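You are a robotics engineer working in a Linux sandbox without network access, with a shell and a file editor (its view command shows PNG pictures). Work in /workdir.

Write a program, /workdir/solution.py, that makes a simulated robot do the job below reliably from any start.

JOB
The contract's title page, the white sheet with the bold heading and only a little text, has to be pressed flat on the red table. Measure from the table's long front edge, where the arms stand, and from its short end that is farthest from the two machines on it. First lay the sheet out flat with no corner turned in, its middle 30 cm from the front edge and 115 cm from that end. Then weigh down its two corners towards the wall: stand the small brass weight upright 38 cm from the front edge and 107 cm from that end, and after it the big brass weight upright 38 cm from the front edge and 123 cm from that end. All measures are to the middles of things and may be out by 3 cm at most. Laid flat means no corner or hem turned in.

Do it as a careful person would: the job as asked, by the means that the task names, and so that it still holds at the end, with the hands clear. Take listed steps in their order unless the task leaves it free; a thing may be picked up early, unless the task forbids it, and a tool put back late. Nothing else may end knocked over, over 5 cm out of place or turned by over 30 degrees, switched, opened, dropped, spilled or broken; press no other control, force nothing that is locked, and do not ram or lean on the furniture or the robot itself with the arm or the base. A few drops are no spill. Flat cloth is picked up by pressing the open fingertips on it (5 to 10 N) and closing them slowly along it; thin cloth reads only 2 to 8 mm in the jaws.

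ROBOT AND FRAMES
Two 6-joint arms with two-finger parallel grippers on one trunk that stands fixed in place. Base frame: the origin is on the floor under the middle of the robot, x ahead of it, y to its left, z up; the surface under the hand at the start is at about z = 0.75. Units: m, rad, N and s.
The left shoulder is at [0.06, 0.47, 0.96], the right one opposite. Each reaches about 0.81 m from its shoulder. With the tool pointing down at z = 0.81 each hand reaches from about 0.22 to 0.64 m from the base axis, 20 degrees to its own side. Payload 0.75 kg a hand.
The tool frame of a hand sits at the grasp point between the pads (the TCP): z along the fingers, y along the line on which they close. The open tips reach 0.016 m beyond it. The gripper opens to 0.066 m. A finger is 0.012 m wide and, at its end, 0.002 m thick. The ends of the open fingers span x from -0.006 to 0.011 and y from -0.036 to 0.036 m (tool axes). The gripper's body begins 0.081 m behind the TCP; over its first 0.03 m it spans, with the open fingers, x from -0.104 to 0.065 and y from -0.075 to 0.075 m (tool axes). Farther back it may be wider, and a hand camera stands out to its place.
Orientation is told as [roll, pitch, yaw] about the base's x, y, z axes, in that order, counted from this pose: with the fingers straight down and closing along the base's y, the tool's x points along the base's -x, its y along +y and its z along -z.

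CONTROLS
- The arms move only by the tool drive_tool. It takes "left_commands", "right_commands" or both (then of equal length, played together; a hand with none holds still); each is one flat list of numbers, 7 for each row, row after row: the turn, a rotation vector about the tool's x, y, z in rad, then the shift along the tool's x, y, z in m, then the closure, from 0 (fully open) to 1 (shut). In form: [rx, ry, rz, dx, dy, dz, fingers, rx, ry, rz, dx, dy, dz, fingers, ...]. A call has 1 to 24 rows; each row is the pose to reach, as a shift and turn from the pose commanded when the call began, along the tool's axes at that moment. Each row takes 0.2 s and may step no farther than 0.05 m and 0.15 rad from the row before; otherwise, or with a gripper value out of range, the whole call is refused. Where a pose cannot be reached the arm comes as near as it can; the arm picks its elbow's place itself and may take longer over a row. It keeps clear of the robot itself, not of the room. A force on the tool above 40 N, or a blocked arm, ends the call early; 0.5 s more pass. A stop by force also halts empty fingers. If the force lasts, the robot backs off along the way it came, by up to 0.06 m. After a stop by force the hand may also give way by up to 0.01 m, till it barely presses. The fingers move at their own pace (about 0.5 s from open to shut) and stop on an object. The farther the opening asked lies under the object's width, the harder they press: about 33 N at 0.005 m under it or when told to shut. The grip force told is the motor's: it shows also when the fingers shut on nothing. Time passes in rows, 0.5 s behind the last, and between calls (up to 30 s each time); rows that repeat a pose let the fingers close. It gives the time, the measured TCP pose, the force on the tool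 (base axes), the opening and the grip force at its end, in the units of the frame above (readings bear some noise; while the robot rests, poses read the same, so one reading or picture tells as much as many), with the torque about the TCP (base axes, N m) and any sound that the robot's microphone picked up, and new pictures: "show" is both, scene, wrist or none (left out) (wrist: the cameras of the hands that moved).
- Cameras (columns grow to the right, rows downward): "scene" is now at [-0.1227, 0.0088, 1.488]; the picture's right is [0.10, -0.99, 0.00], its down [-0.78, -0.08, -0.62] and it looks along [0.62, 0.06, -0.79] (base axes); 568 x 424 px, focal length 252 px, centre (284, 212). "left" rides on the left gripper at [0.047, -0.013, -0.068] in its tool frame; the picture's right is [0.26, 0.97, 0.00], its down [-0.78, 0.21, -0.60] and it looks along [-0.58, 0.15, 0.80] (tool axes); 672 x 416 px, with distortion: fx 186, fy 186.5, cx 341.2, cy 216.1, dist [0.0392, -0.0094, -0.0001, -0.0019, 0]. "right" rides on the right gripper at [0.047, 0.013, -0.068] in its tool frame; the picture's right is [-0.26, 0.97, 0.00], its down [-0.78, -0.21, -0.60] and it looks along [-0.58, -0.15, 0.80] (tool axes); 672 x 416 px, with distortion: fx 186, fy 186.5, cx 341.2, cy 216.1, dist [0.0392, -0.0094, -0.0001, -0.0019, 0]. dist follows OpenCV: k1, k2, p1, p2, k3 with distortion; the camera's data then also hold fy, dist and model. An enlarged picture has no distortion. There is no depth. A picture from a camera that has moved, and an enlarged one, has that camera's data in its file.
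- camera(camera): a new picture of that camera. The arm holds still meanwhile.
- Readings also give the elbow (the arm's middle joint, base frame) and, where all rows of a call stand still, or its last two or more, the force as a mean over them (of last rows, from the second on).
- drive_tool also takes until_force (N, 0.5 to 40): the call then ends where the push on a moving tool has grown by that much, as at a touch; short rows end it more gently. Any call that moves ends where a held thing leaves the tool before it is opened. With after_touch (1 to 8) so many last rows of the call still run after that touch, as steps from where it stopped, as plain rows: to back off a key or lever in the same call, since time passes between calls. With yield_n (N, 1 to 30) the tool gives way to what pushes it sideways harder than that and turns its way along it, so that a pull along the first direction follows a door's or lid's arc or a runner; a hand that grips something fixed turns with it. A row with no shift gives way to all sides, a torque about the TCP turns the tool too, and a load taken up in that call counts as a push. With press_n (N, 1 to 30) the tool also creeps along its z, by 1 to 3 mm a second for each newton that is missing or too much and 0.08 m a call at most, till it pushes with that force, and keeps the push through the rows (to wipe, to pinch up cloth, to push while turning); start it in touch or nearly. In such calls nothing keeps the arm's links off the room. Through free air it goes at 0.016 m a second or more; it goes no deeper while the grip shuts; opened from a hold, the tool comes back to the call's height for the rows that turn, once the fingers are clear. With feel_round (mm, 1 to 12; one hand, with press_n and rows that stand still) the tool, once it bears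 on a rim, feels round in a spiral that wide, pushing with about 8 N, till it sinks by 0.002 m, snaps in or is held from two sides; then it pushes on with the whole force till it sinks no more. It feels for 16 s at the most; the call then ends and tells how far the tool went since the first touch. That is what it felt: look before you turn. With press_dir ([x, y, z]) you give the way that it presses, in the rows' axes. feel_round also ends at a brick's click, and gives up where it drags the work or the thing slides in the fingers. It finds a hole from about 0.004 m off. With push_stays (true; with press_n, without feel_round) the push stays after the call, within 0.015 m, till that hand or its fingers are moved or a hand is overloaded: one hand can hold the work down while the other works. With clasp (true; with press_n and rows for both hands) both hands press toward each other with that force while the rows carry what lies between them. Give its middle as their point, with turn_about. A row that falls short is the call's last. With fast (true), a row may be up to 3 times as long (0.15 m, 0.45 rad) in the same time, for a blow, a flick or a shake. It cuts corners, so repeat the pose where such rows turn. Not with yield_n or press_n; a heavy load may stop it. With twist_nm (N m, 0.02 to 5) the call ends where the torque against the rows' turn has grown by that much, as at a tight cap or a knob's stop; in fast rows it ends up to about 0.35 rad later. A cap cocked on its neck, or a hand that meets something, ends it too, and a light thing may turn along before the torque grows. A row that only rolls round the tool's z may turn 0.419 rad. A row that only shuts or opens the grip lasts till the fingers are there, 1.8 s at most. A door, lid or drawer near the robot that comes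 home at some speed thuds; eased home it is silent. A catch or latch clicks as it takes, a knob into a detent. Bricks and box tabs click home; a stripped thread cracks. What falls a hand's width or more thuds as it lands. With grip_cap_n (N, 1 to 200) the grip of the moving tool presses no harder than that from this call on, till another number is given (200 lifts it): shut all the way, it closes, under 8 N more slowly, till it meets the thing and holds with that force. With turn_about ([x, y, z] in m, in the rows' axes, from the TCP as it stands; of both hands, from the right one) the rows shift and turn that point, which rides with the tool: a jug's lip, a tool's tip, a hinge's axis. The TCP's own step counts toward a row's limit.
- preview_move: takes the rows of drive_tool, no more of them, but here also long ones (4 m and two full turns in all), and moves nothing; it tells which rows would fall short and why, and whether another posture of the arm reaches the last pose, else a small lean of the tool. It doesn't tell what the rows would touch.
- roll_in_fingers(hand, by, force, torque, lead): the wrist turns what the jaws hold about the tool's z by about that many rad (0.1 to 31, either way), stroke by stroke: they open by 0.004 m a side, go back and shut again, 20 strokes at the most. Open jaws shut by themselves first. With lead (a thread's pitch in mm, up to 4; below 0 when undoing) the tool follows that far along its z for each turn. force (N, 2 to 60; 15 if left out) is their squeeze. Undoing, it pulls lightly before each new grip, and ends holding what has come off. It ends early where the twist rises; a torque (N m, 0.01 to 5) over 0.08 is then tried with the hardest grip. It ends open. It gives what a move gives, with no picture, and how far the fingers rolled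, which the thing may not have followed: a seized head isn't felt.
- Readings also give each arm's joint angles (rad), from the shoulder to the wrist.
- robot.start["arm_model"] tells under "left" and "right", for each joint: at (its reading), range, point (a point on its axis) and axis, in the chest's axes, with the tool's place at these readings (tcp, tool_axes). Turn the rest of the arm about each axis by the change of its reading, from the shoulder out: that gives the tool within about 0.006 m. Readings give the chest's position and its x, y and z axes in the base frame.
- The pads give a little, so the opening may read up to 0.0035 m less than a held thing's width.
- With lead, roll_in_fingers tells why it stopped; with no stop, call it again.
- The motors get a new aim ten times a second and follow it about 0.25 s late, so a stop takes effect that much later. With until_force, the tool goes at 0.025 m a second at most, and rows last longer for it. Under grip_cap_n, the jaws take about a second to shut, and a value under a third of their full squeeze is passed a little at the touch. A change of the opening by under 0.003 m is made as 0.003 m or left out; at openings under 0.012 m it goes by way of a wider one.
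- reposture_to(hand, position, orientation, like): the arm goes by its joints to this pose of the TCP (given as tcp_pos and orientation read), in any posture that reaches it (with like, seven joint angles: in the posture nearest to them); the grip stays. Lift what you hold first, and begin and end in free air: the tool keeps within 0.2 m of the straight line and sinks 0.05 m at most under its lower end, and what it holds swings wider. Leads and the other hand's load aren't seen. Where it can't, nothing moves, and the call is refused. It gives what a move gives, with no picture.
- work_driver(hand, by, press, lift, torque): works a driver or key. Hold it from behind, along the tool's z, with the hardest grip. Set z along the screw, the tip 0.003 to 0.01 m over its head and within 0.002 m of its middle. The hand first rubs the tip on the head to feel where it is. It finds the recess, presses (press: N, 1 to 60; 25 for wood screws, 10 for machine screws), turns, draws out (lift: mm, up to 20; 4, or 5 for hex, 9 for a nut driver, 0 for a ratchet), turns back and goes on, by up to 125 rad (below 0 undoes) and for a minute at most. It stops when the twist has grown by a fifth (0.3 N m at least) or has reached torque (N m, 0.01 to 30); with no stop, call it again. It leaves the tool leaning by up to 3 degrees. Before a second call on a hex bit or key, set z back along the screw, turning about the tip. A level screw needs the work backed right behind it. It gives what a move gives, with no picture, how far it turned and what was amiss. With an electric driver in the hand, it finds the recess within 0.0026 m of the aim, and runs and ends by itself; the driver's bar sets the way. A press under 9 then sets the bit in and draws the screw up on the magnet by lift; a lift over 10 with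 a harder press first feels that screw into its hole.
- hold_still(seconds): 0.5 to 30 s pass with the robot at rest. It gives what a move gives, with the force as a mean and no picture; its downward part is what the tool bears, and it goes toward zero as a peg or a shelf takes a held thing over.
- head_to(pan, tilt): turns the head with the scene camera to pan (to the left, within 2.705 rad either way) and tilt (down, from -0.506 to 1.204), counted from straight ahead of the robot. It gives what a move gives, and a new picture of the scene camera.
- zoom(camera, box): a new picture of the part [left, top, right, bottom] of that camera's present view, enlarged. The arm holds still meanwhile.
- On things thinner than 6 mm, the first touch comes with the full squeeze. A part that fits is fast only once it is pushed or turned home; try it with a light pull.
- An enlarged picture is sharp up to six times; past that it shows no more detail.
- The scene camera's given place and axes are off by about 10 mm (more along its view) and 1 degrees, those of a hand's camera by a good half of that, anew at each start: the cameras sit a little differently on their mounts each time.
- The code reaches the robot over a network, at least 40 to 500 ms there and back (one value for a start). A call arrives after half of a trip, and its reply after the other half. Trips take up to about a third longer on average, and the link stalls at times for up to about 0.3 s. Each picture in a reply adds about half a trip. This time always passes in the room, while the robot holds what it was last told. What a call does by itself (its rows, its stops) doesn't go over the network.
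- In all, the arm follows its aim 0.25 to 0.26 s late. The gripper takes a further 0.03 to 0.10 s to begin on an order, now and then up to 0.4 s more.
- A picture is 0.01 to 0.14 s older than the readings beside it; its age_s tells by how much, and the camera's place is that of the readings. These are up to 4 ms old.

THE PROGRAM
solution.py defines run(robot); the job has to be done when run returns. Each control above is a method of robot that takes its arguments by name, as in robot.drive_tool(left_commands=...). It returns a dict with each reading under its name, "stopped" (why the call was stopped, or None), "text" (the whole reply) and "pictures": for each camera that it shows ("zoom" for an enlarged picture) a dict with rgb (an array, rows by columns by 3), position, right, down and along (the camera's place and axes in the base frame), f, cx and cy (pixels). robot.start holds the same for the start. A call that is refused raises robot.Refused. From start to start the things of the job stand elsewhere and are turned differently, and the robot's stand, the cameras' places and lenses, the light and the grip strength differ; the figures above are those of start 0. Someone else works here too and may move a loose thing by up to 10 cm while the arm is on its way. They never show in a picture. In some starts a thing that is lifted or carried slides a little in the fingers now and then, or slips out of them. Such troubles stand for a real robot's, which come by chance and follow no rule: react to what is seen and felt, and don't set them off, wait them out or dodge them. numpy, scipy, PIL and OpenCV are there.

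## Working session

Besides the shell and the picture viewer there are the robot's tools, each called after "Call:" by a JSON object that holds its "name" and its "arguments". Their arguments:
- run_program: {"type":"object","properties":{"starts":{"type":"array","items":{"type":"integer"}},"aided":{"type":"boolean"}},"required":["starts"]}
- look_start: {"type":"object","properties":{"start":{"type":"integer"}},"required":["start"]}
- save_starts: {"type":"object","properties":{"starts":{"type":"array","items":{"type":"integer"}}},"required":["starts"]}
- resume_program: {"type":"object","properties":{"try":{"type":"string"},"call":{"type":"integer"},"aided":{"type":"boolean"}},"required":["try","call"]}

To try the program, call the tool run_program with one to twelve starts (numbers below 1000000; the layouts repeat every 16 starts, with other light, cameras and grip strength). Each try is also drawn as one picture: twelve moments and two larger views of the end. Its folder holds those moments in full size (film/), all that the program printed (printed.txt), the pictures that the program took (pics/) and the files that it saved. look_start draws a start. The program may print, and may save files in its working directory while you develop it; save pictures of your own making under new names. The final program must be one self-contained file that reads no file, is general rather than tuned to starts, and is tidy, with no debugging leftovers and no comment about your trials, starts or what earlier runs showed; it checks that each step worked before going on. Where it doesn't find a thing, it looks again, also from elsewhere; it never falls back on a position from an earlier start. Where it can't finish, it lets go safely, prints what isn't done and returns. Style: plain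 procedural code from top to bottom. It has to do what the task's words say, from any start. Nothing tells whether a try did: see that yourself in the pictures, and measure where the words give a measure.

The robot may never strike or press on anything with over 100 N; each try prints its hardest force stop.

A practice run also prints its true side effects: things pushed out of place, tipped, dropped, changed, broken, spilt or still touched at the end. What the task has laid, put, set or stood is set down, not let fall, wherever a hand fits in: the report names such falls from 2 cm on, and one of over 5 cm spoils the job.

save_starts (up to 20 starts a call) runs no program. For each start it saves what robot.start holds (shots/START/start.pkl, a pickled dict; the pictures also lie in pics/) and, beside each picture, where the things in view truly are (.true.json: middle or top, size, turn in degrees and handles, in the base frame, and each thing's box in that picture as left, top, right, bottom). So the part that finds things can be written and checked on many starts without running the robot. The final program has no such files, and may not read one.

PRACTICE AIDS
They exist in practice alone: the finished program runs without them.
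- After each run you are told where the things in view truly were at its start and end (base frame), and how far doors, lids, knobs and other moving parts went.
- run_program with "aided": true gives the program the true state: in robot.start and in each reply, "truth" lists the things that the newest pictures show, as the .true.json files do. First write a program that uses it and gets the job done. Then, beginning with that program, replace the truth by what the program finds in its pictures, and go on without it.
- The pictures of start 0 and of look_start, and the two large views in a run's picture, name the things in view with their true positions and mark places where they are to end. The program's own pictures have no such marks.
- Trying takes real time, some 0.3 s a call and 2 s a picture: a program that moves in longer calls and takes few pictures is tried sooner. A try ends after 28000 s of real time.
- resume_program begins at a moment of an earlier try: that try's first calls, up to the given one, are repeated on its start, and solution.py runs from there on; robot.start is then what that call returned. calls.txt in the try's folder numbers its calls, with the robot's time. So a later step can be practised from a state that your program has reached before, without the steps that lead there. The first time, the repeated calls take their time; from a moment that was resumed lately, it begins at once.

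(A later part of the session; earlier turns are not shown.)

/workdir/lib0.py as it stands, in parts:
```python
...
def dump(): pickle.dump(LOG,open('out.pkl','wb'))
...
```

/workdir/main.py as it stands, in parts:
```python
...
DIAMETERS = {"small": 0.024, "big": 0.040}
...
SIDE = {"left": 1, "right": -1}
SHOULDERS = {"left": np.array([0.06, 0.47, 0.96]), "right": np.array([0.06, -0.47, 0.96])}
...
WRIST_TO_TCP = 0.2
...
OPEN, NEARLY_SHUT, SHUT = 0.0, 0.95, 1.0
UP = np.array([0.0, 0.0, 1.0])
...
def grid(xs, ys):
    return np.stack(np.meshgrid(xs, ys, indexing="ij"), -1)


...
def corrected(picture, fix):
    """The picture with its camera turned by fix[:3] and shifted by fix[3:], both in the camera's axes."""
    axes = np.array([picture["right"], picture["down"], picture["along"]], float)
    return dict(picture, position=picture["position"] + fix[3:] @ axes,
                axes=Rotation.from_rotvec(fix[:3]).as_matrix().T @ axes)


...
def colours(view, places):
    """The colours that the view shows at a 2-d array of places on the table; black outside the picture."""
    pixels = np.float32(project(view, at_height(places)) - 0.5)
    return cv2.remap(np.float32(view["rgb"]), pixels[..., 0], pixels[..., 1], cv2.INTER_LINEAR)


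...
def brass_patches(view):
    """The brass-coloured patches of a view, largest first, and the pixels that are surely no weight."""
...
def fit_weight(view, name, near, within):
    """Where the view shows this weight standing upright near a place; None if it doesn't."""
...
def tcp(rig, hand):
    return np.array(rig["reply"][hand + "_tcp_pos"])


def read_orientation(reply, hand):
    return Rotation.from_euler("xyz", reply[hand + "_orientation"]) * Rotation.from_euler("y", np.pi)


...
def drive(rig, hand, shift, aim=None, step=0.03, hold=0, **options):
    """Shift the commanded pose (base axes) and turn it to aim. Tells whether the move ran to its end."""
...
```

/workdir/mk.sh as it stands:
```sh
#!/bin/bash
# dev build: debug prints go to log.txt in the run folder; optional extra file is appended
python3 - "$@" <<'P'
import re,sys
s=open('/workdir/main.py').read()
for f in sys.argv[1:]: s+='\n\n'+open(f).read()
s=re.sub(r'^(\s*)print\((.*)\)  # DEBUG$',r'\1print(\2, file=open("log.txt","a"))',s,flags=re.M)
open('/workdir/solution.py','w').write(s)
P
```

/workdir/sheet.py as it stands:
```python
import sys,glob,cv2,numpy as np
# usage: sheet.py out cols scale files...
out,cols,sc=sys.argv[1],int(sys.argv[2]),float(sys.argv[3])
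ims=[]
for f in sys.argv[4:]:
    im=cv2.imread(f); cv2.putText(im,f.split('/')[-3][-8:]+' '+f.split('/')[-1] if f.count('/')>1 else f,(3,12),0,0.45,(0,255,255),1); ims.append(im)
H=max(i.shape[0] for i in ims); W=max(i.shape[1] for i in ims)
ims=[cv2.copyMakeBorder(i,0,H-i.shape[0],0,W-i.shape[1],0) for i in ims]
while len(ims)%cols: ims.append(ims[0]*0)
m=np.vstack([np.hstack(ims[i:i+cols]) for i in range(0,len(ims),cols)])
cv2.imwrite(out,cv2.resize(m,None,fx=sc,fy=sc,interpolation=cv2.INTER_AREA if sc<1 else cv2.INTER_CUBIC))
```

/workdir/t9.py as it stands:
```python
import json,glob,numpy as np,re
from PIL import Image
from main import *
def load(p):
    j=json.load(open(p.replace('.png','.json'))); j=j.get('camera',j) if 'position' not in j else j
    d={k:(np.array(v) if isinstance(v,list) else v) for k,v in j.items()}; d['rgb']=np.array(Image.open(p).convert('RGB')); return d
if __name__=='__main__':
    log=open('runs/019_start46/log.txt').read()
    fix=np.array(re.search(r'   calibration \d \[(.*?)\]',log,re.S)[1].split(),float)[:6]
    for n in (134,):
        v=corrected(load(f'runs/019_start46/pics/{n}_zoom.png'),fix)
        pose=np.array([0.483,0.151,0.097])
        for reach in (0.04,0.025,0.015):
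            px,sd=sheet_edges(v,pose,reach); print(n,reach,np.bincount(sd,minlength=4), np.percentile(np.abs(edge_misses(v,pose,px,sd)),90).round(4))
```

Call:
{"name": "run_program", "arguments": {"starts": [45,46,33]}}

```text
start 45: the program ran to its end; ended at 77 s after 55 calls; force stops 0; side effects: none; picture: runs/020_start45/film.png
truly, at the start (base frame, m): title contract sheet middle [0.41, 0.34, 0.75], its own corners [[0.59, 0.317, 0.75], [0.492, 0.502, 0.75], [0.23, 0.363, 0.75], [0.328, 0.178, 0.75]], 100% lying open; hundred gram weight middle [0.354, 0.056, 0.767], turned -16.0 degrees; half kilo weight middle [0.338, -0.16, 0.779], turned -40.0 degrees; plain toilet roll middle [0.6, -0.04, 0.799], turned -150.0 degrees; plain toilet roll middle [0.59, -0.16, 0.799], turned 0.0 degrees; plain toilet roll middle [0.72, -0.045, 0.799], turned -80.0 degrees; plain toilet roll middle [0.71, -0.17, 0.799], turned 70.0 degrees
truly, at the end (base frame, m): title contract sheet middle [0.41, 0.34, 0.75], its own corners [[0.59, 0.317, 0.75], [0.492, 0.502, 0.75], [0.23, 0.363, 0.75], [0.328, 0.178, 0.75]], 100% lying open; hundred gram weight middle [0.354, 0.056, 0.767], turned -16.0 degrees; half kilo weight middle [0.338, -0.16, 0.779], turned -40.0 degrees; middle contract sheet middle [0.506, 0.687, 0.751], its own corners [[0.47, 0.509, 0.751], [0.662, 0.594, 0.751], [0.542, 0.865, 0.75], [0.35, 0.78, 0.75]], 100% lying open; last contract sheet middle [0.512, 0.69, 0.75], its own corners [[0.505, 0.508, 0.75], [0.681, 0.623, 0.75], [0.519, 0.872, 0.75], [0.343, 0.757, 0.75]], 100% lying open; tissue strip middle [0.77, 0.465, 0.75], its own corners [[0.622, 0.411, 0.75], [0.922, 0.421, 0.75], [0.918, 0.519, 0.75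], [0.618, 0.509, 0.75]], 100% lying open; roll wrapper turntable middle [0.69, -0.39, 0.807], turned to 0.0 degrees (shut 0.0, open 360.0); wrapped toilet roll middle [0.85, 0.34, 0.799], turned -40.0 degrees
truly, parts that move: roll wrapper turntable turns from 0 (shut) to 360 (open) degrees: 0 at the start, 0 to 0 on the way, 0 at the end; roll wrapper crank turns from 0 (shut) to 360 (open) degrees: 0 at the start, 0 to 0 on the way, 0 at the end
Gave up: the big weight is not to be seen standing on the table. Not done: laying the title page, standing the small weight, standing the big weight.

start 46: the program ran to its end; ended at 863 s after 665 calls; force stops 7, the hardest at 40 N; side effects: none; picture: runs/020_start46/film.png
truly, at the start (base frame, m): title contract sheet middle [0.36, 0.29, 0.75], its own corners [[0.54, 0.267, 0.75], [0.442, 0.452, 0.75], [0.18, 0.313, 0.75], [0.278, 0.128, 0.75]], 100% lying open; hundred gram weight middle [0.274, -0.033, 0.767], turned -129.0 degrees; half kilo weight middle [0.249, -0.332, 0.779], turned -72.0 degrees; plain toilet roll middle [0.55, -0.09, 0.799], turned -150.0 degrees; plain toilet roll middle [0.54, -0.21, 0.799], turned 0.0 degrees; plain toilet roll middle [0.67, -0.095, 0.799], turned -80.0 degrees; plain toilet roll middle [0.66, -0.22, 0.799], turned 70.0 degrees
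truly, at the end (base frame, m): title contract sheet middle [0.493, 0.114, 0.751], its own corners [[0.638, 0.004, 0.75], [0.643, 0.214, 0.763], [0.348, 0.225, 0.75], [0.341, 0.015, 0.75]], 100% lying open; hundred gram weight middle [0.269, 0.176, 0.767], turned -129.0 degrees; half kilo weight middle [0.6, 0.011, 0.779], turned -18.0 degrees; last contract sheet middle [0.462, 0.64, 0.75], its own corners [[0.455, 0.458, 0.75], [0.631, 0.573, 0.75], [0.469, 0.822, 0.75], [0.293, 0.707, 0.75]], 100% lying open; middle contract sheet middle [0.456, 0.637, 0.751], its own corners [[0.42, 0.459, 0.751], [0.612, 0.544, 0.751], [0.492, 0.815, 0.75], [0.3, 0.73, 0.75]], 100% lying open; roll wrapper crank middle [0.596, -0.625, 0.923], turned to 0.0 degrees (shut 0.0, open 360.0); tissue strip middle [0.72, 0.415, 0.75], its own corners [[0.572, 0.361, 0.75], [0.872, 0.371, 0.75], [0.868, 0.469, 0.75], [0.568, 0.459, 0.75]], 100% lying open; roll wrapper turntable middle [0.64, -0.44, 0.807], turned to 0.0 degrees (shut 0.0, open 360.0); rucksack middle [0.685, 0.906, 0.967], turned 4.0 degrees; wrapped toilet roll middle [0.8, 0.29, 0.799], turned -40.0 degrees; plain toilet roll middle [0.54, -0.21, 0.799], turned 0.0 degrees; banded twin pack middle [0.58, -0.775, 0.799], turned 0.0 degrees
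truly, parts that move: roll wrapper turntable turns from 0 (shut) to 360 (open) degrees: 0 at the start, 0 to 0 on the way, 0 at the end; roll wrapper crank turns from 0 (shut) to 360 (open) degrees: 0 at the start, 0 to 0 on the way, 0 at the end
by hands {'small': array([ 0.27310294, -0.03139042]), 'big': array([ 0.23816291, -0.34725492])}
first done
Gave up: the big weight is out of reach. Not done: laying the title page, standing the small weight, standing the big weight.

start 33: the program ran to its end; ended at 813 s after 630 calls; force stops 3, the hardest at 40 N; side effects: none; picture: runs/020_start33/film.png
truly, at the start (base frame, m): title contract sheet middle [0.36, 0.34, 0.75], its own corners [[0.54, 0.317, 0.75], [0.442, 0.502, 0.75], [0.18, 0.363, 0.75], [0.278, 0.178, 0.75]], 100% lying open; hundred gram weight middle [0.243, 0.135, 0.767], turned 146.0 degrees; half kilo weight middle [0.229, -0.312, 0.779], turned -17.0 degrees; plain toilet roll middle [0.55, -0.04, 0.799], turned -150.0 degrees; plain toilet roll middle [0.54, -0.16, 0.799], turned 0.0 degrees; plain toilet roll middle [0.67, -0.045, 0.799], turned -80.0 degrees; plain toilet roll middle [0.66, -0.17, 0.799], turned 70.0 degrees; tissue strip middle [0.72, 0.465, 0.75], its own corners [[0.572, 0.411, 0.75], [0.872, 0.421, 0.75], [0.868, 0.519, 0.75], [0.568, 0.509, 0.75]], 100% lying open; wrapped toilet roll middle [0.8, 0.34, 0.799], turned -40.0 degrees; wrapped toilet roll middle [0.8, 0.22, 0.799], turned -65.0 degrees; middle contract sheet middle [0.456, 0.687, 0.751], its own corners [[0.42, 0.509, 0.751], [0.612, 0.594, 0.751], [0.492, 0.865, 0.75], [0.3, 0.78, 0.75]], 100% lying open; last contract sheet middle [0.462, 0.69, 0.75], its own corners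 [[0.455, 0.508, 0.75], [0.631, 0.623, 0.75], [0.469, 0.872, 0.75], [0.293, 0.757, 0.75]], 100% lying open
truly, at the end (base frame, m): title contract sheet middle [0.492, 0.161, 0.75], its own corners [[0.639, 0.054, 0.75], [0.643, 0.263, 0.75], [0.346, 0.269, 0.75], [0.342, 0.059, 0.75]], 100% lying open; hundred gram weight middle [0.271, 0.225, 0.767], turned 144.0 degrees; half kilo weight middle [0.623, 0.043, 0.779], turned 44.0 degrees; roll wrapper crank middle [0.596, -0.575, 0.923], turned to 0.0 degrees (shut 0.0, open 360.0); middle contract sheet middle [0.456, 0.687, 0.751], its own corners [[0.42, 0.509, 0.751], [0.612, 0.594, 0.751], [0.492, 0.865, 0.75], [0.3, 0.78, 0.75]], 100% lying open; last contract sheet middle [0.462, 0.69, 0.75], its own corners [[0.455, 0.508, 0.75], [0.631, 0.623, 0.75], [0.469, 0.872, 0.75], [0.293, 0.757, 0.75]], 100% lying open; tissue strip middle [0.72, 0.465, 0.75], its own corners [[0.572, 0.411, 0.75], [0.872, 0.421, 0.75], [0.868, 0.519, 0.75], [0.568, 0.509, 0.75]], 100% lying open; wrapped toilet roll middle [0.8, 0.34, 0.799], turned -40.0 degrees; roll wrapper turntable middle [0.64, -0.39, 0.807], turned to 0.0 degrees (shut 0.0, open 360.0); banded twin pack middle [0.58, -0.725, 0.799], turned 0.0 degrees; rucksack middle [0.685, 0.956, 0.967], turned 4.0 degrees; wrapped toilet roll middle [0.8, 0.22, 0.799], turned -65.0 degrees
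truly, parts that move: roll wrapper turntable turns from 0 (shut) to 360 (open) degrees: 0 at the start, 0 to 0 on the way, 0 at the end; roll wrapper crank turns from 0 (shut) to 360 (open) degrees: 0 at the start, 0 to 0 on the way, 0 at the end
by hands {'small': array([0.23053753, 0.12547335]), 'big': array([ 0.19406531, -0.28905787])}
first done
Gave up: the big weight is out of reach. Not done: laying the title page, standing the small weight, standing the big weight.
```

```bash
cd /workdir && for s in 46 33; do grep -e '^look' -e '^move' -e '!!' runs/020_start$s/log.txt | cut -c1-110 | tail -n +14 | head -22; done; grep -B4 '!!' runs/020_start33/log.txt | grep -v -e '   fit' -e '!!' | cut -c1-150; grep -B3 '!!' runs/020_start46/log.txt | grep -v -e '   fit' -e '!!'| cut -c1-150 | head -14; grep 'corners red' runs/020_start46/log.txt | sed 's/np.float64//g' | sort | uniq -c
```

```text
look 481.1 sheet [ 0.019 -0.036 -0.033] small [-0.286 -0.054] big [ 0.015 -0.031]
move big left [0.5693 0.04  ] [[0.3442, -0.0588]] lean 0.69
   !! stopped in row 4 (left hand): the force on the tool passed its limit at 40 N (the readings are from afte
look 535.8 sheet [ 0.019 -0.035 -0.034] small [-0.286 -0.054] big [ 0.02  -0.037]
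move big left [0.5738 0.0341] [[0.3442, -0.0588]] lean 0.71
   !! stopped in row 3 (left hand): the force on the tool passed its limit at 40 N (the readings are from afte
look 588.2 sheet [ 0.019 -0.036 -0.033] small [-0.285 -0.054] big [ 0.024 -0.039]
move big left [0.578  0.0319] [[0.3442, -0.0588]] lean 0.74
   !! stopped in row 3 (left hand): the force on the tool passed its limit at 40 N (the readings are from afte
look 642.8 sheet [ 0.019 -0.035 -0.031] small [-0.286 -0.054] big [ 0.03  -0.041]
move big left [0.5845 0.0301] [[0.3442, -0.0588]] lean 0.74
   !! stopped in row 5 (left hand): the force on the tool passed its limit at 40 N (the readings are from afte
look 696.7 sheet [ 0.019 -0.035 -0.032] small [-0.286 -0.054] big [ 0.033 -0.046]
move big left [0.5873 0.0254] [[0.3442, -0.0588]] lean 0.74
   !! stopped in row 5 (left hand): the force on the tool passed its limit at 40 N (the readings are from afte
look 749.6 sheet [ 0.019 -0.035 -0.032] small [-0.286 -0.054] big [ 0.037 -0.051]
move big left [0.5913 0.0202] [[0.3442, -0.0588]] lean 0.74
   !! stopped in row 5 (left hand): the force on the tool passed its limit at 40 N (the readings are from afte
look 804.9 sheet [ 0.019 -0.035 -0.032] small [-0.286 -0.054] big [ 0.041 -0.055]
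move big left [0.5949 0.0167] [[0.3442, -0.0588]] lean 0.74
   !! stopped in row 5 (left hand): the force on the tool passed its limit at 40 N (the readings are from afte
look 860.4 sheet [ 0.019 -0.035 -0.038] small [-0.285 -0.054] big [ 0.044 -0.059]
look 435.4 sheet [ 0.017 -0.037 -0.019] small [ 0.009 -0.032] big [ 0.015 -0.034]
move small left [0.5625 0.2448] [[0.2634, 0.227]] lean 0.01
look 455.1 sheet [ 0.017 -0.037 -0.019] small [ 0.011 -0.033] big [ 0.015 -0.033]
move small left [0.5641 0.2442] [[0.2634, 0.227]] lean 0.01
look 529.4 sheet [ 0.017 -0.037 -0.019] small [-0.282 -0.053] big [ 0.015 -0.034]
move big left [0.5684 0.0832] [[0.3435, -0.0129]] lean 0.51
   !! stopped in row 5 (left hand): the force on the tool passed its limit at 40 N (the readings are from afte
look 584.2 sheet [ 0.017 -0.037 -0.019] small [-0.282 -0.053] big [ 0.023 -0.04 ]
move big left [0.5766 0.077 ] [[0.3435, -0.0129]] lean 0.56
look 642.0 sheet [ 0.017 -0.037 -0.018] small [-0.282 -0.053] big [ 0.044 -0.052]
move big left [0.5975 0.0654] [[0.3435, -0.0129]] lean 0.71
   !! stopped in row 4 (left hand): the force on the tool passed its limit at 40 N (the readings are from afte
look 698.4 sheet [ 0.017 -0.037 -0.019] small [-0.282 -0.053] big [ 0.05  -0.058]
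move big left [0.6036 0.059 ] [[0.3435, -0.0129]] lean 0.74
   !! stopped in row 3 (left hand): the force on the tool passed its limit at 40 N (the readings are from afte
look 752.5 sheet [ 0.017 -0.037 -0.02 ] small [-0.282 -0.053] big [ 0.055 -0.063]
move big left [0.6084 0.0543] [[0.3435, -0.0129]] lean 0.74
look 810.2 sheet [ 0.017 -0.037 -0.019] small [-0.282 -0.053] big [ 0.067 -0.075]
      left 560.1 [0. 0. 0.] [0.5646, 0.0836, 0.7749] [-0.001, 0.52, 2.792] [-3.5, 1.9, 5.4] 0.0397 
      left 562.3 [ 0.005 -0.005  0.026] [0.5642, 0.0851, 0.7748] [-0.007, 0.512, 2.794] [-1.3, 0.8, -6.0] 0.0395 
      left 564.0 [ 0.005 -0.005  0.026] [0.5655, 0.0841, 0.777] [-0.002, 0.518, 2.792] [0.7, 0.2, -15.8] 0.0395 
      left 566.2 [ 0.005 -0.004  0.024] [0.5679, 0.0818, 0.782] [0.003, 0.525, 2.8] [-5.3, 4.3, -1.6] 0.0395 
--
      left 674.5 [ 0.005 -0.004  0.026] [0.5954, 0.0656, 0.7749] [0.007, 0.737, 2.798] [17.3, -15.8, -9.2] 0.0394 
      left 676.3 [ 0.005 -0.004  0.026] [0.5945, 0.066, 0.7759] [0.01, 0.731, 2.801] [13.8, -11.0, -18.6] 0.0394 
      left 678.1 [ 0.005 -0.004  0.025] [0.5957, 0.0652, 0.7792] [0.01, 0.735, 2.801] [15.6, -13.7, -23.6] 0.0394 
      left 680.0 [ 0.004 -0.004  0.022] [0.596, 0.065, 0.781] [0.014, 0.726, 2.81] [-9.1, 9.1, -0.2] 0.0394 
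--
      left 729.2 [ 0.005 -0.004  0.026] [0.599, 0.0603, 0.7737] [0.005, 0.759, 2.791] [6.7, -6.1, -8.5] 0.0394 
      left 731.0 [ 0.005 -0.004  0.026] [0.5994, 0.0612, 0.775] [0.011, 0.761, 2.801] [13.0, -11.9, -17.8] 0.0394 
      left 732.8 [ 0.005 -0.004  0.024] [0.6014, 0.0583, 0.781] [0.016, 0.761, 2.803] [8.8, -6.6, -23.2] 0.0394 
      left 734.0 [ 0.003 -0.003  0.018] [0.6024, 0.0583, 0.7816] [0.019, 0.766, 2.81] [1.2, -1.0, 0.4] 0.0394 
      left 514.1 [ 0.005 -0.005  0.026] [0.568, 0.0355, 0.7741] [0.0, 0.69, 2.742] [7.4, -8.7, -17.1] 0.0391 
      left 515.9 [ 0.005 -0.005  0.026] [0.5697, 0.0345, 0.7779] [0.0, 0.693, 2.746] [10.3, -8.5, -23.8] 0.0391 
      left 517.7 [ 0.004 -0.004  0.022] [0.5715, 0.0316, 0.783] [0.016, 0.701, 2.759] [-0.9, 1.1, -1.5] 0.0391 
--
      left 567.2 [ 0.005 -0.005  0.026] [0.5721, 0.0321, 0.773] [-0.003, 0.731, 2.736] [15.4, -15.3, -9.0] 0.0393 
      left 569.0 [ 0.005 -0.005  0.026] [0.5714, 0.0321, 0.7733] [-0.002, 0.728, 2.738] [14.3, -12.7, -19.0] 0.0393 
      left 570.3 [ 0.005 -0.005  0.026] [0.5709, 0.0322, 0.7731] [0.0, 0.723, 2.736] [2.3, -2.0, -1.3] 0.0393 
--
      left 621.5 [ 0.005 -0.005  0.026] [0.5759, 0.0302, 0.7735] [0.002, 0.749, 2.746] [9.3, -9.0, -18.4] 0.0393 
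      left 623.3 [ 0.005 -0.005  0.026] [0.577, 0.0289, 0.7764] [0.007, 0.754, 2.749] [17.5, -18.1, -27.0] 0.0393 
      left 624.6 [ 0.004 -0.004  0.023] [0.5777, 0.0284, 0.7779] [0.009, 0.757, 2.752] [1.2, -1.3, -0.6] 0.0393 
--
      left 675.6 [ 0.005 -0.004  0.026] [0.5837, 0.024, 0.7775] [0.005, 0.749, 2.749] [18.4, -19.0, -19.6] 0.0386 
      left 677.4 [ 0.005 -0.004  0.026] [0.5844, 0.0242, 0.7793] [0.007, 0.752, 2.756] [13.1, -13.2, -25.7] 0.0386 
      9    corners red [(0.0), (0.0), (0.0), (0.0)]
      1    corners red [(0.0), (0.0), (0.0), (0.58)]
      4    corners red [(0.0), (0.0), (0.0), (1.0)]
```

```bash
cd /workdir; awk '$2>=556 && $2<=567' runs/020_start33/calls.txt; ls runs/020_start46/pics/*zoom.png | tail -4; ls runs/020_start45/pics/*.png | tail -6 | tr '\n' ' '; python3 sheet.py pics/e46.png 3 0.6 $(ls runs/020_start46/pics/*zoom.png | tail -4 | head -1) $(ls runs/020_start45/pics/*zoom.png | tail -4)  $(ls runs/020_start33/pics/0[4-6]*zoom.png | sed -n '5p')
```

```text
445 556.5 s drive_tool
446 557.9 s hold_still
447 558.1 s zoom
448 560.1 s drive_tool
449 560.3 s camera
450 562.3 s drive_tool
451 564.0 s drive_tool
452 566.2 s drive_tool
runs/020_start46/pics/712_zoom.png
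runs/020_start46/pics/713_zoom.png
runs/020_start46/pics/714_zoom.png
runs/020_start46/pics/715_zoom.png
runs/020_start45/pics/038_zoom.png runs/020_start45/pics/043_zoom.png runs/020_start45/pics/048_zoom.png runs/020_start45/pics/053_zoom.png runs/020_start45/pics/058_zoom.png runs/020_start45/pics/063_zoom.png 
```

View /workdir/pics/e46.png

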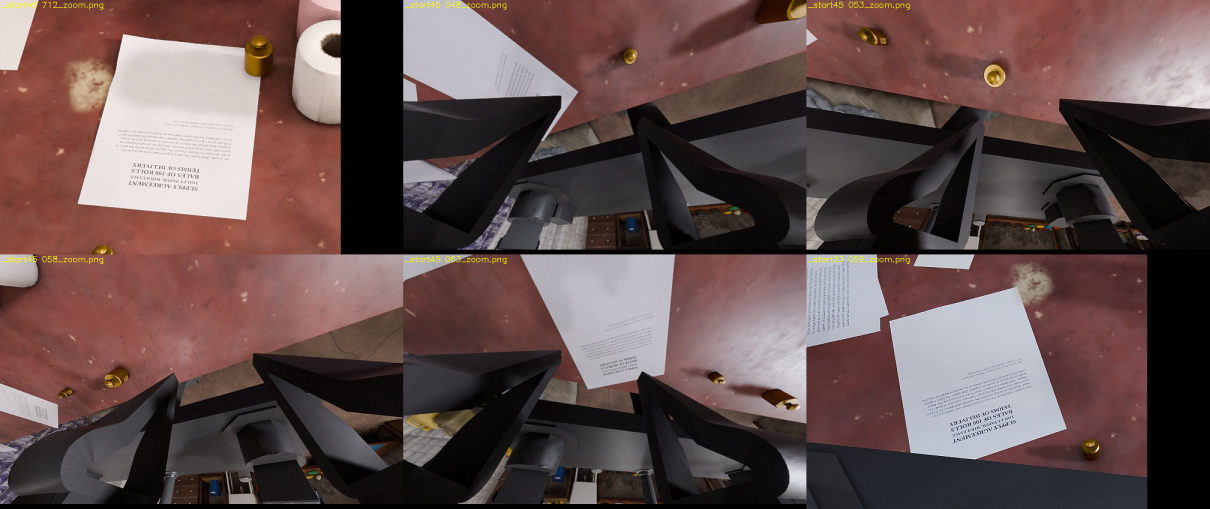

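```bash
cd /workdir && cat > exp5.py <<'P'
def run(robot):
    rig = {"robot": robot, "reply": robot.start, "aim": {hand: read_orientation(robot.start, hand) for hand in SIDE}, "grip": {"left": SHUT, "right": OPEN}}
    rig["reply"] = robot.hold_still(seconds=0.5)
    def show(tag):
        r = rig["reply"]
        print(tag, r["left_tcp_pos"], np.round(r["left_joint angles"], 3).tolist(), r["left_force"], r["left_moment"], r["stopped"] and "STOP")
    show("start")
    hand = "left"
    def swing_about(point, rise):
        arm = tcp(rig, hand) - point
        axis = np.cross(arm, UP)
        swing = Rotation.from_rotvec(axis / np.linalg.norm(axis) * rise / np.linalg.norm(arm[:2]))
        return drive(rig, hand, swing.apply(arm) - arm, swing * rig["aim"][hand], step=0.006)
    for k in range(4):
        ok = swing_about(SHOULDERS[hand], 0.018); show("shoulder")
        if not ok: break
    for k in range(3):
        ok = swing_about(tcp(rig, hand) - WRIST_TO_TCP * rig["aim"][hand].apply(UP), 0.012); show("wrist")
P
./mk.sh exp5.py
```

```text
(no output)
```

Call:
{"name": "resume_program", "arguments": {"try": "020_start33", "call": 448}}

```text
start 33: the program ran to its end; ended at 573 s after 8 calls; force stops 1, the hardest at 40 N; side effects: weight is still touched; picture: runs/021_start33/film.png
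truly, at the start (base frame, m): title contract sheet middle [0.36, 0.34, 0.75], its own corners [[0.54, 0.317, 0.75], [0.442, 0.502, 0.75], [0.18, 0.363, 0.75], [0.278, 0.178, 0.75]], 100% lying open; hundred gram weight middle [0.243, 0.135, 0.767], turned 146.0 degrees; half kilo weight middle [0.229, -0.312, 0.779], turned -17.0 degrees; plain toilet roll middle [0.55, -0.04, 0.799], turned -150.0 degrees; plain toilet roll middle [0.54, -0.16, 0.799], turned 0.0 degrees; plain toilet roll middle [0.67, -0.045, 0.799], turned -80.0 degrees; plain toilet roll middle [0.66, -0.17, 0.799], turned 70.0 degrees; tissue strip middle [0.72, 0.465, 0.75], its own corners [[0.572, 0.411, 0.75], [0.872, 0.421, 0.75], [0.868, 0.519, 0.75], [0.568, 0.509, 0.75]], 100% lying open; wrapped toilet roll middle [0.8, 0.34, 0.799], turned -40.0 degrees; wrapped toilet roll middle [0.8, 0.22, 0.799], turned -65.0 degrees; middle contract sheet middle [0.456, 0.687, 0.751], its own corners [[0.42, 0.509, 0.751], [0.612, 0.594, 0.751], [0.492, 0.865, 0.75], [0.3, 0.78, 0.75]], 100% lying open; last contract sheet middle [0.462, 0.69, 0.75], its own corners [[0.455, 0.508, 0.75], [0.631, 0.623, 0.75], [0.469, 0.872, 0.75], [0.293, 0.757, 0.75]], 100% lying open
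truly, at the end (base frame, m): title contract sheet middle [0.492, 0.161, 0.75], its own corners [[0.639, 0.053, 0.75], [0.643, 0.263, 0.75], [0.346, 0.269, 0.75], [0.342, 0.059, 0.75]], 100% lying open; hundred gram weight middle [0.271, 0.225, 0.767], turned 144.0 degrees; half kilo weight middle [0.61, 0.071, 0.815], turned 43.0 degrees; plain toilet roll middle [0.55, -0.04, 0.799], turned -150.0 degrees; plain toilet roll middle [0.67, -0.045, 0.799], turned -80.0 degrees; wrapped toilet roll middle [0.8, 0.1, 0.799], turned -90.0 degrees; plain toilet roll middle [0.8, -0.04, 0.799], turned -10.0 degrees; plain toilet roll middle [0.54, -0.16, 0.799], turned 0.0 degrees; wrapped toilet roll middle [0.8, 0.22, 0.799], turned -65.0 degrees; plain toilet roll middle [0.66, -0.17, 0.799], turned 70.0 degrees; roll wrapper crank middle [0.596, -0.575, 0.923], turned to 0.0 degrees (shut 0.0, open 360.0); plain toilet roll middle [0.79, -0.16, 0.799], turned 140.0 degrees; wrapped toilet roll middle [0.8, 0.34, 0.799], turned -40.0 degrees; roll wrapper turntable middle [0.64, -0.39, 0.807], turned to 0.0 degrees (shut 0.0, open 360.0); banded twin pack middle [0.58, -0.725, 0.799], turned 0.0 degrees; tissue strip middle [0.72, 0.465, 0.75], its own corners [[0.572, 0.411, 0.75], [0.872, 0.421, 0.75], [0.868, 0.519, 0.75], [0.568, 0.509, 0.75]], 100% lying open
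truly, parts that move: roll wrapper turntable turns from 0 (shut) to 360 (open) degrees: 0 at the start, 0 to 0 on the way, 0 at the end; roll wrapper crank turns from 0 (shut) to 360 (open) degrees: 0 at the start, 0 to 0 on the way, 0 at the end
start [0.5647, 0.0836, 0.7749] [0.709, 0.937, 0.0, 1.124, -0.314, 0.609, -2.567] [-4.7, 2.9, 6.6] [0.24, 0.22, 0.1] None
shoulder [0.5646, 0.0841, 0.7746] [0.709, 0.937, 0.0, 1.122, -0.311, 0.616, -2.567] [-0.3, -0.3, -2.6] [-0.18, 0.04, 0.04] None
shoulder [0.5651, 0.0856, 0.7752] [0.707, 0.937, 0.0, 1.122, -0.309, 0.62, -2.574] [-5.1, 3.4, -9.3] [0.08, -0.01, 0.0] None
shoulder [0.5673, 0.0844, 0.7794] [0.705, 0.935, 0.0, 1.112, -0.311, 0.623, -2.571] [-0.8, 0.2, -15.9] [-0.22, -0.23, -0.11] None
shoulder [0.5689, 0.0829, 0.783] [0.707, 0.934, 0.0, 1.105, -0.312, 0.627, -2.574] [17.7, -16.0, -21.3] [0.26, 0.18, 0.08] None
wrist [0.5756, 0.0805, 0.7869] [0.707, 0.934, 0.0, 1.105, -0.349, 0.592, -2.536] [-5.7, 4.0, -1.0] [-0.21, -0.25, -0.07] STOP
wrist [0.5911, 0.0754, 0.7979] [0.705, 0.935, 0.0, 1.107, -0.466, 0.508, -2.435] [3.9, -3.2, -0.9] [0.15, 0.32, 0.17] None
wrist [0.6049, 0.0715, 0.8093] [0.705, 0.935, 0.0, 1.108, -0.621, 0.44, -2.299] [5.5, -4.9, -1.8] [0.19, 0.25, 0.2] None
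```

```bash
cd /workdir; cat > t10.py <<'P'
import glob,re,sys,cv2,numpy as np
from t9 import *
r=sys.argv[1]
log=open(f'runs/{r}/log.txt').read()
fix=np.array(re.search(r'   calibration \d \[(.*?)\]',log,re.S)[1].split(),float)[:6]
cx,cy=map(float,sys.argv[2:4]); first=int(sys.argv[4])
tiles=[];last=-9
for p in sorted(glob.glob(f'runs/{r}/pics/*_zoom.png')):
    n=int(p.split('/')[-1][:3])
    if n<first: continue
    d=load(p)
    if d['position'][2]<1.4 or not 1000<d['f']<1500 or n-last<5: continue
    v=corrected(d,fix); c=colours(v,grid(np.arange(cx+.06,cx-.12,-.001),np.arange(cy+.06,cy-.08,-.001)))
    if c.min(-1).mean()<40: continue
    last=n; t=np.uint8(c).copy(); cv2.putText(t,str(n),(2,12),0,.45,(255,255,0)); tiles.append(t)
tiles=tiles[:9]
Image.fromarray(np.hstack(tiles)).save('pics/corner.png')
P
python3 t10.py 020_start46 0.643 0.215 215; grep -B1 'hand sees' runs/01[89]_*/log.txt runs/020_*/log.txt | grep '   fit ' | awk '{print $3, $NF}' | sort | awk '{a[$1]=a[$1]" "$2} END{for(k in a){n=split(a[k],x," "); print k,n,"lowest",x[1],x[2],x[3],x[4],x[5],"median",x[int(n/2)]}}'; grep '   fit ' runs/020_start45/log.txt runs/020_start33/log.txt | head -8
```

```text
small 100 lowest 0.62 0.64 0.64 0.65 0.66 median 0.85
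big 231 lowest 0.79 0.81 0.81 0.82 0.83 median 0.93
runs/020_start45/log.txt:   fit small [0.358  0.0498] 0.71
runs/020_start45/log.txt:   fit big [ 0.3365 -0.165 ] 0.54
runs/020_start33/log.txt:   fit small [0.2305 0.1255] 0.64
runs/020_start33/log.txt:   fit big [ 0.1941 -0.2891] 0.77
runs/020_start33/log.txt:   fit small [0.241  0.1344] 0.81
runs/020_start33/log.txt:   fit big [ 0.2278 -0.3124] 0.89
runs/020_start33/log.txt:   fit small [0.241  0.1344] 0.81
runs/020_start33/log.txt:   fit big [ 0.2278 -0.312 ] 0.89
```

View /workdir/pics/corner.png

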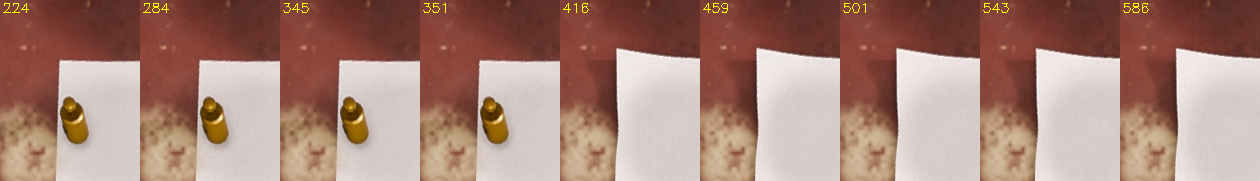

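```bash
cd /workdir && awk '/^move small left \[0.57/{f=1} f&&n++<34' runs/020_start46/log.txt | grep -v '   fit' | sed -n '9,20p' | cut -c1-140; cat > t11.py <<'P'
# all hand-camera steering views: brass match scores
import glob,re,sys,cv2,pickle,io,contextlib,numpy as np
from t9 import *
import main
out=[]
for r in sorted(glob.glob('runs/01[89]_*')+glob.glob('runs/020_*')):
    log=open(r+'/log.txt').read()
    hf={h:np.array(re.search(r'hand calibration %s \[(.*?)\]'%h,log,re.S)[1].split(),float) for h in SIDE}
    for p in sorted(glob.glob(r+'/pics/*_zoom.png')):
        j=json.load(open(p.replace('.png','.json')))
        if j['position'][2]>1.0: continue
        d=load(p)
        hand='left' if np.array(d['right'])@np.cross(d['along'],[0,0,1])*0+d['position'][1]>-0.12 else 'right'
        out.append((p,hand,hf[hand]))
pickle.dump(out,open('handviews.pkl','wb')); print(len(out))
P
python3 t11.py; for r in runs/01[89]_* runs/020_*; do grep -B1 'hand sees' $r/log.txt | grep -A1 '   fit small' | paste - - - 2>/dev/null | awk -v r=$r '{for(i=1;i<=NF;i++) if($i=="hand"){ if($(i-1)<0.7) print r,$(i-1),$(i+2)}}'; done
```

```text
      left 423.5 [ 0.    -0.     0.003] [0.5666, 0.1975, 0.8124] [0.004, 0.148, 2.953] [-3.2, 2.8, -0.8] 0.0659 
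      left 424.5 [ 0.001 -0.001  0.004] [0.5654, 0.1981, 0.8127] [0.002, 0.141, 2.953] [-15.9, 9.0, -1.3] 0.0659 
   hand sees 0.015 [ 0.0039 -0.0019]
      left 427.4 [ 0.004 -0.002 -0.027] [0.5693, 0.1954, 0.795] [0.004, 0.149, 2.951] [-15.8, 8.6, 4.3] 0.0659 
      left 428.4 [ 0.     0.001 -0.009] [0.5695, 0.196, 0.7868] [0.0, 0.145, 2.951] [-16.1, 9.2, 4.5] 0.0659 
   hand sees 0.0 [-0.0025  0.0004]
      left 431.2 [-0.003  0.    -0.016] [0.5708, 0.1952, 0.775] [0.005, 0.157, 2.953] [4.9, -3.1, 4.2] 0.0659 
      left 432.2 [-0.004  0.001 -0.004] [0.5678, 0.1965, 0.769] [0.004, 0.154, 2.953] [7.6, -4.2, 2.6] 0.0659 
   last [0.56740151 0.19611974] [0.5668 0.1967 0.7671]
      left 436.0 [0. 0. 0.] [0.5672, 0.1985, 0.7672] [-0.002, 0.152, 2.956] [-11.0, 8.5, 3.1] 0.0225 
      left 438.2 [ 0.007 -0.004  0.026] [0.5671, 0.1969, 0.7682] [0.0, 0.153, 2.955] [16.5, -8.9, -8.0] 0.0225 
      left 440.0 [ 0.007 -0.004  0.025] [0.5732, 0.1921, 0.7914] [0.014, 0.189, 2.953] [11.3, -6.2, -7.2] 0.0225 
476
runs/020_start33 0.62 0.045
runs/020_start33 0.69 0.045
runs/020_start33 0.64 0.045
runs/020_start33 0.66 0.015
runs/020_start33 0.64 0.0
runs/020_start46 0.65 0.045
runs/020_start46 0.67 0.015
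```

```bash
cd /workdir && cat > t12.py <<'P'
import pickle,cv2,numpy as np,io,contextlib
from t9 import *
import main
views=pickle.load(open('handviews.pkl','rb'))
def br(rgb):
    r,g,b=cv2.split(cv2.GaussianBlur(np.float32(rgb),(0,0),1)); return (g-b)/(g+10),r,g
res=[]
for p,hand,fix in views:
    d=load(p); v=corrected(d,fix)
    wide=d['f']<300
    for name in DIAMETERS:
        patches,bg=brass_patches(v)
        if not patches: continue
        buf=io.StringIO()
        with contextlib.redirect_stdout(buf): fit_weight(v,name,v['position'][:2],0.2 if wide else 0.1)
        sc=[float(l.split()[-1]) for l in buf.getvalue().splitlines()]
        if sc: res.append((p,name,max(sc),wide))
best={}
for p,n,s,w in res:
    if not w and s>best.get(p,(0,0))[0]: best[p]=(s,n)
low=sorted(best,key=lambda p:best[p][0])[:8]
print([(p[5:],best[p]) for p in low])
tiles=[]
for p in low+['runs/020_start45/pics/053_zoom.png']:
    rgb=load(p)['rgb']; q,r,g=br(rgb)
    pt=np.argwhere(brass_patches({'rgb':rgb})[0][0]).mean(0).astype(int)
    if '053' in p: pt=np.array([125,310])
    y0,x0=np.clip(pt-70,0,np.array(rgb.shape[:2])-140); sl=np.s_[y0:y0+140,x0:x0+140]
    m=np.zeros((140,140,3),np.uint8); m[q[sl]>0.2]=(0,0,200); m[q[sl]>0.28]=(0,200,0); m[q[sl]>0.38]=(255,255,255)
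    tiles.append(np.vstack([rgb[sl],m]))
Image.fromarray(np.hstack(tiles)).save('pics/low.png')
P
python3 t12.py
```

```text
[('020_start33/pics/391_zoom.png', (0.62, 'small')), ('020_start33/pics/407_zoom.png', (0.64, 'small')), ('020_start33/pics/419_zoom.png', (0.64, 'small')), ('020_start46/pics/361_zoom.png', (0.65, 'small')), ('020_start33/pics/413_zoom.png', (0.66, 'small')), ('020_start46/pics/367_zoom.png', (0.67, 'small')), ('020_start33/pics/404_zoom.png', (0.69, 'small')), ('018_start0/pics/200_zoom.png', (0.7, 'small'))]
```

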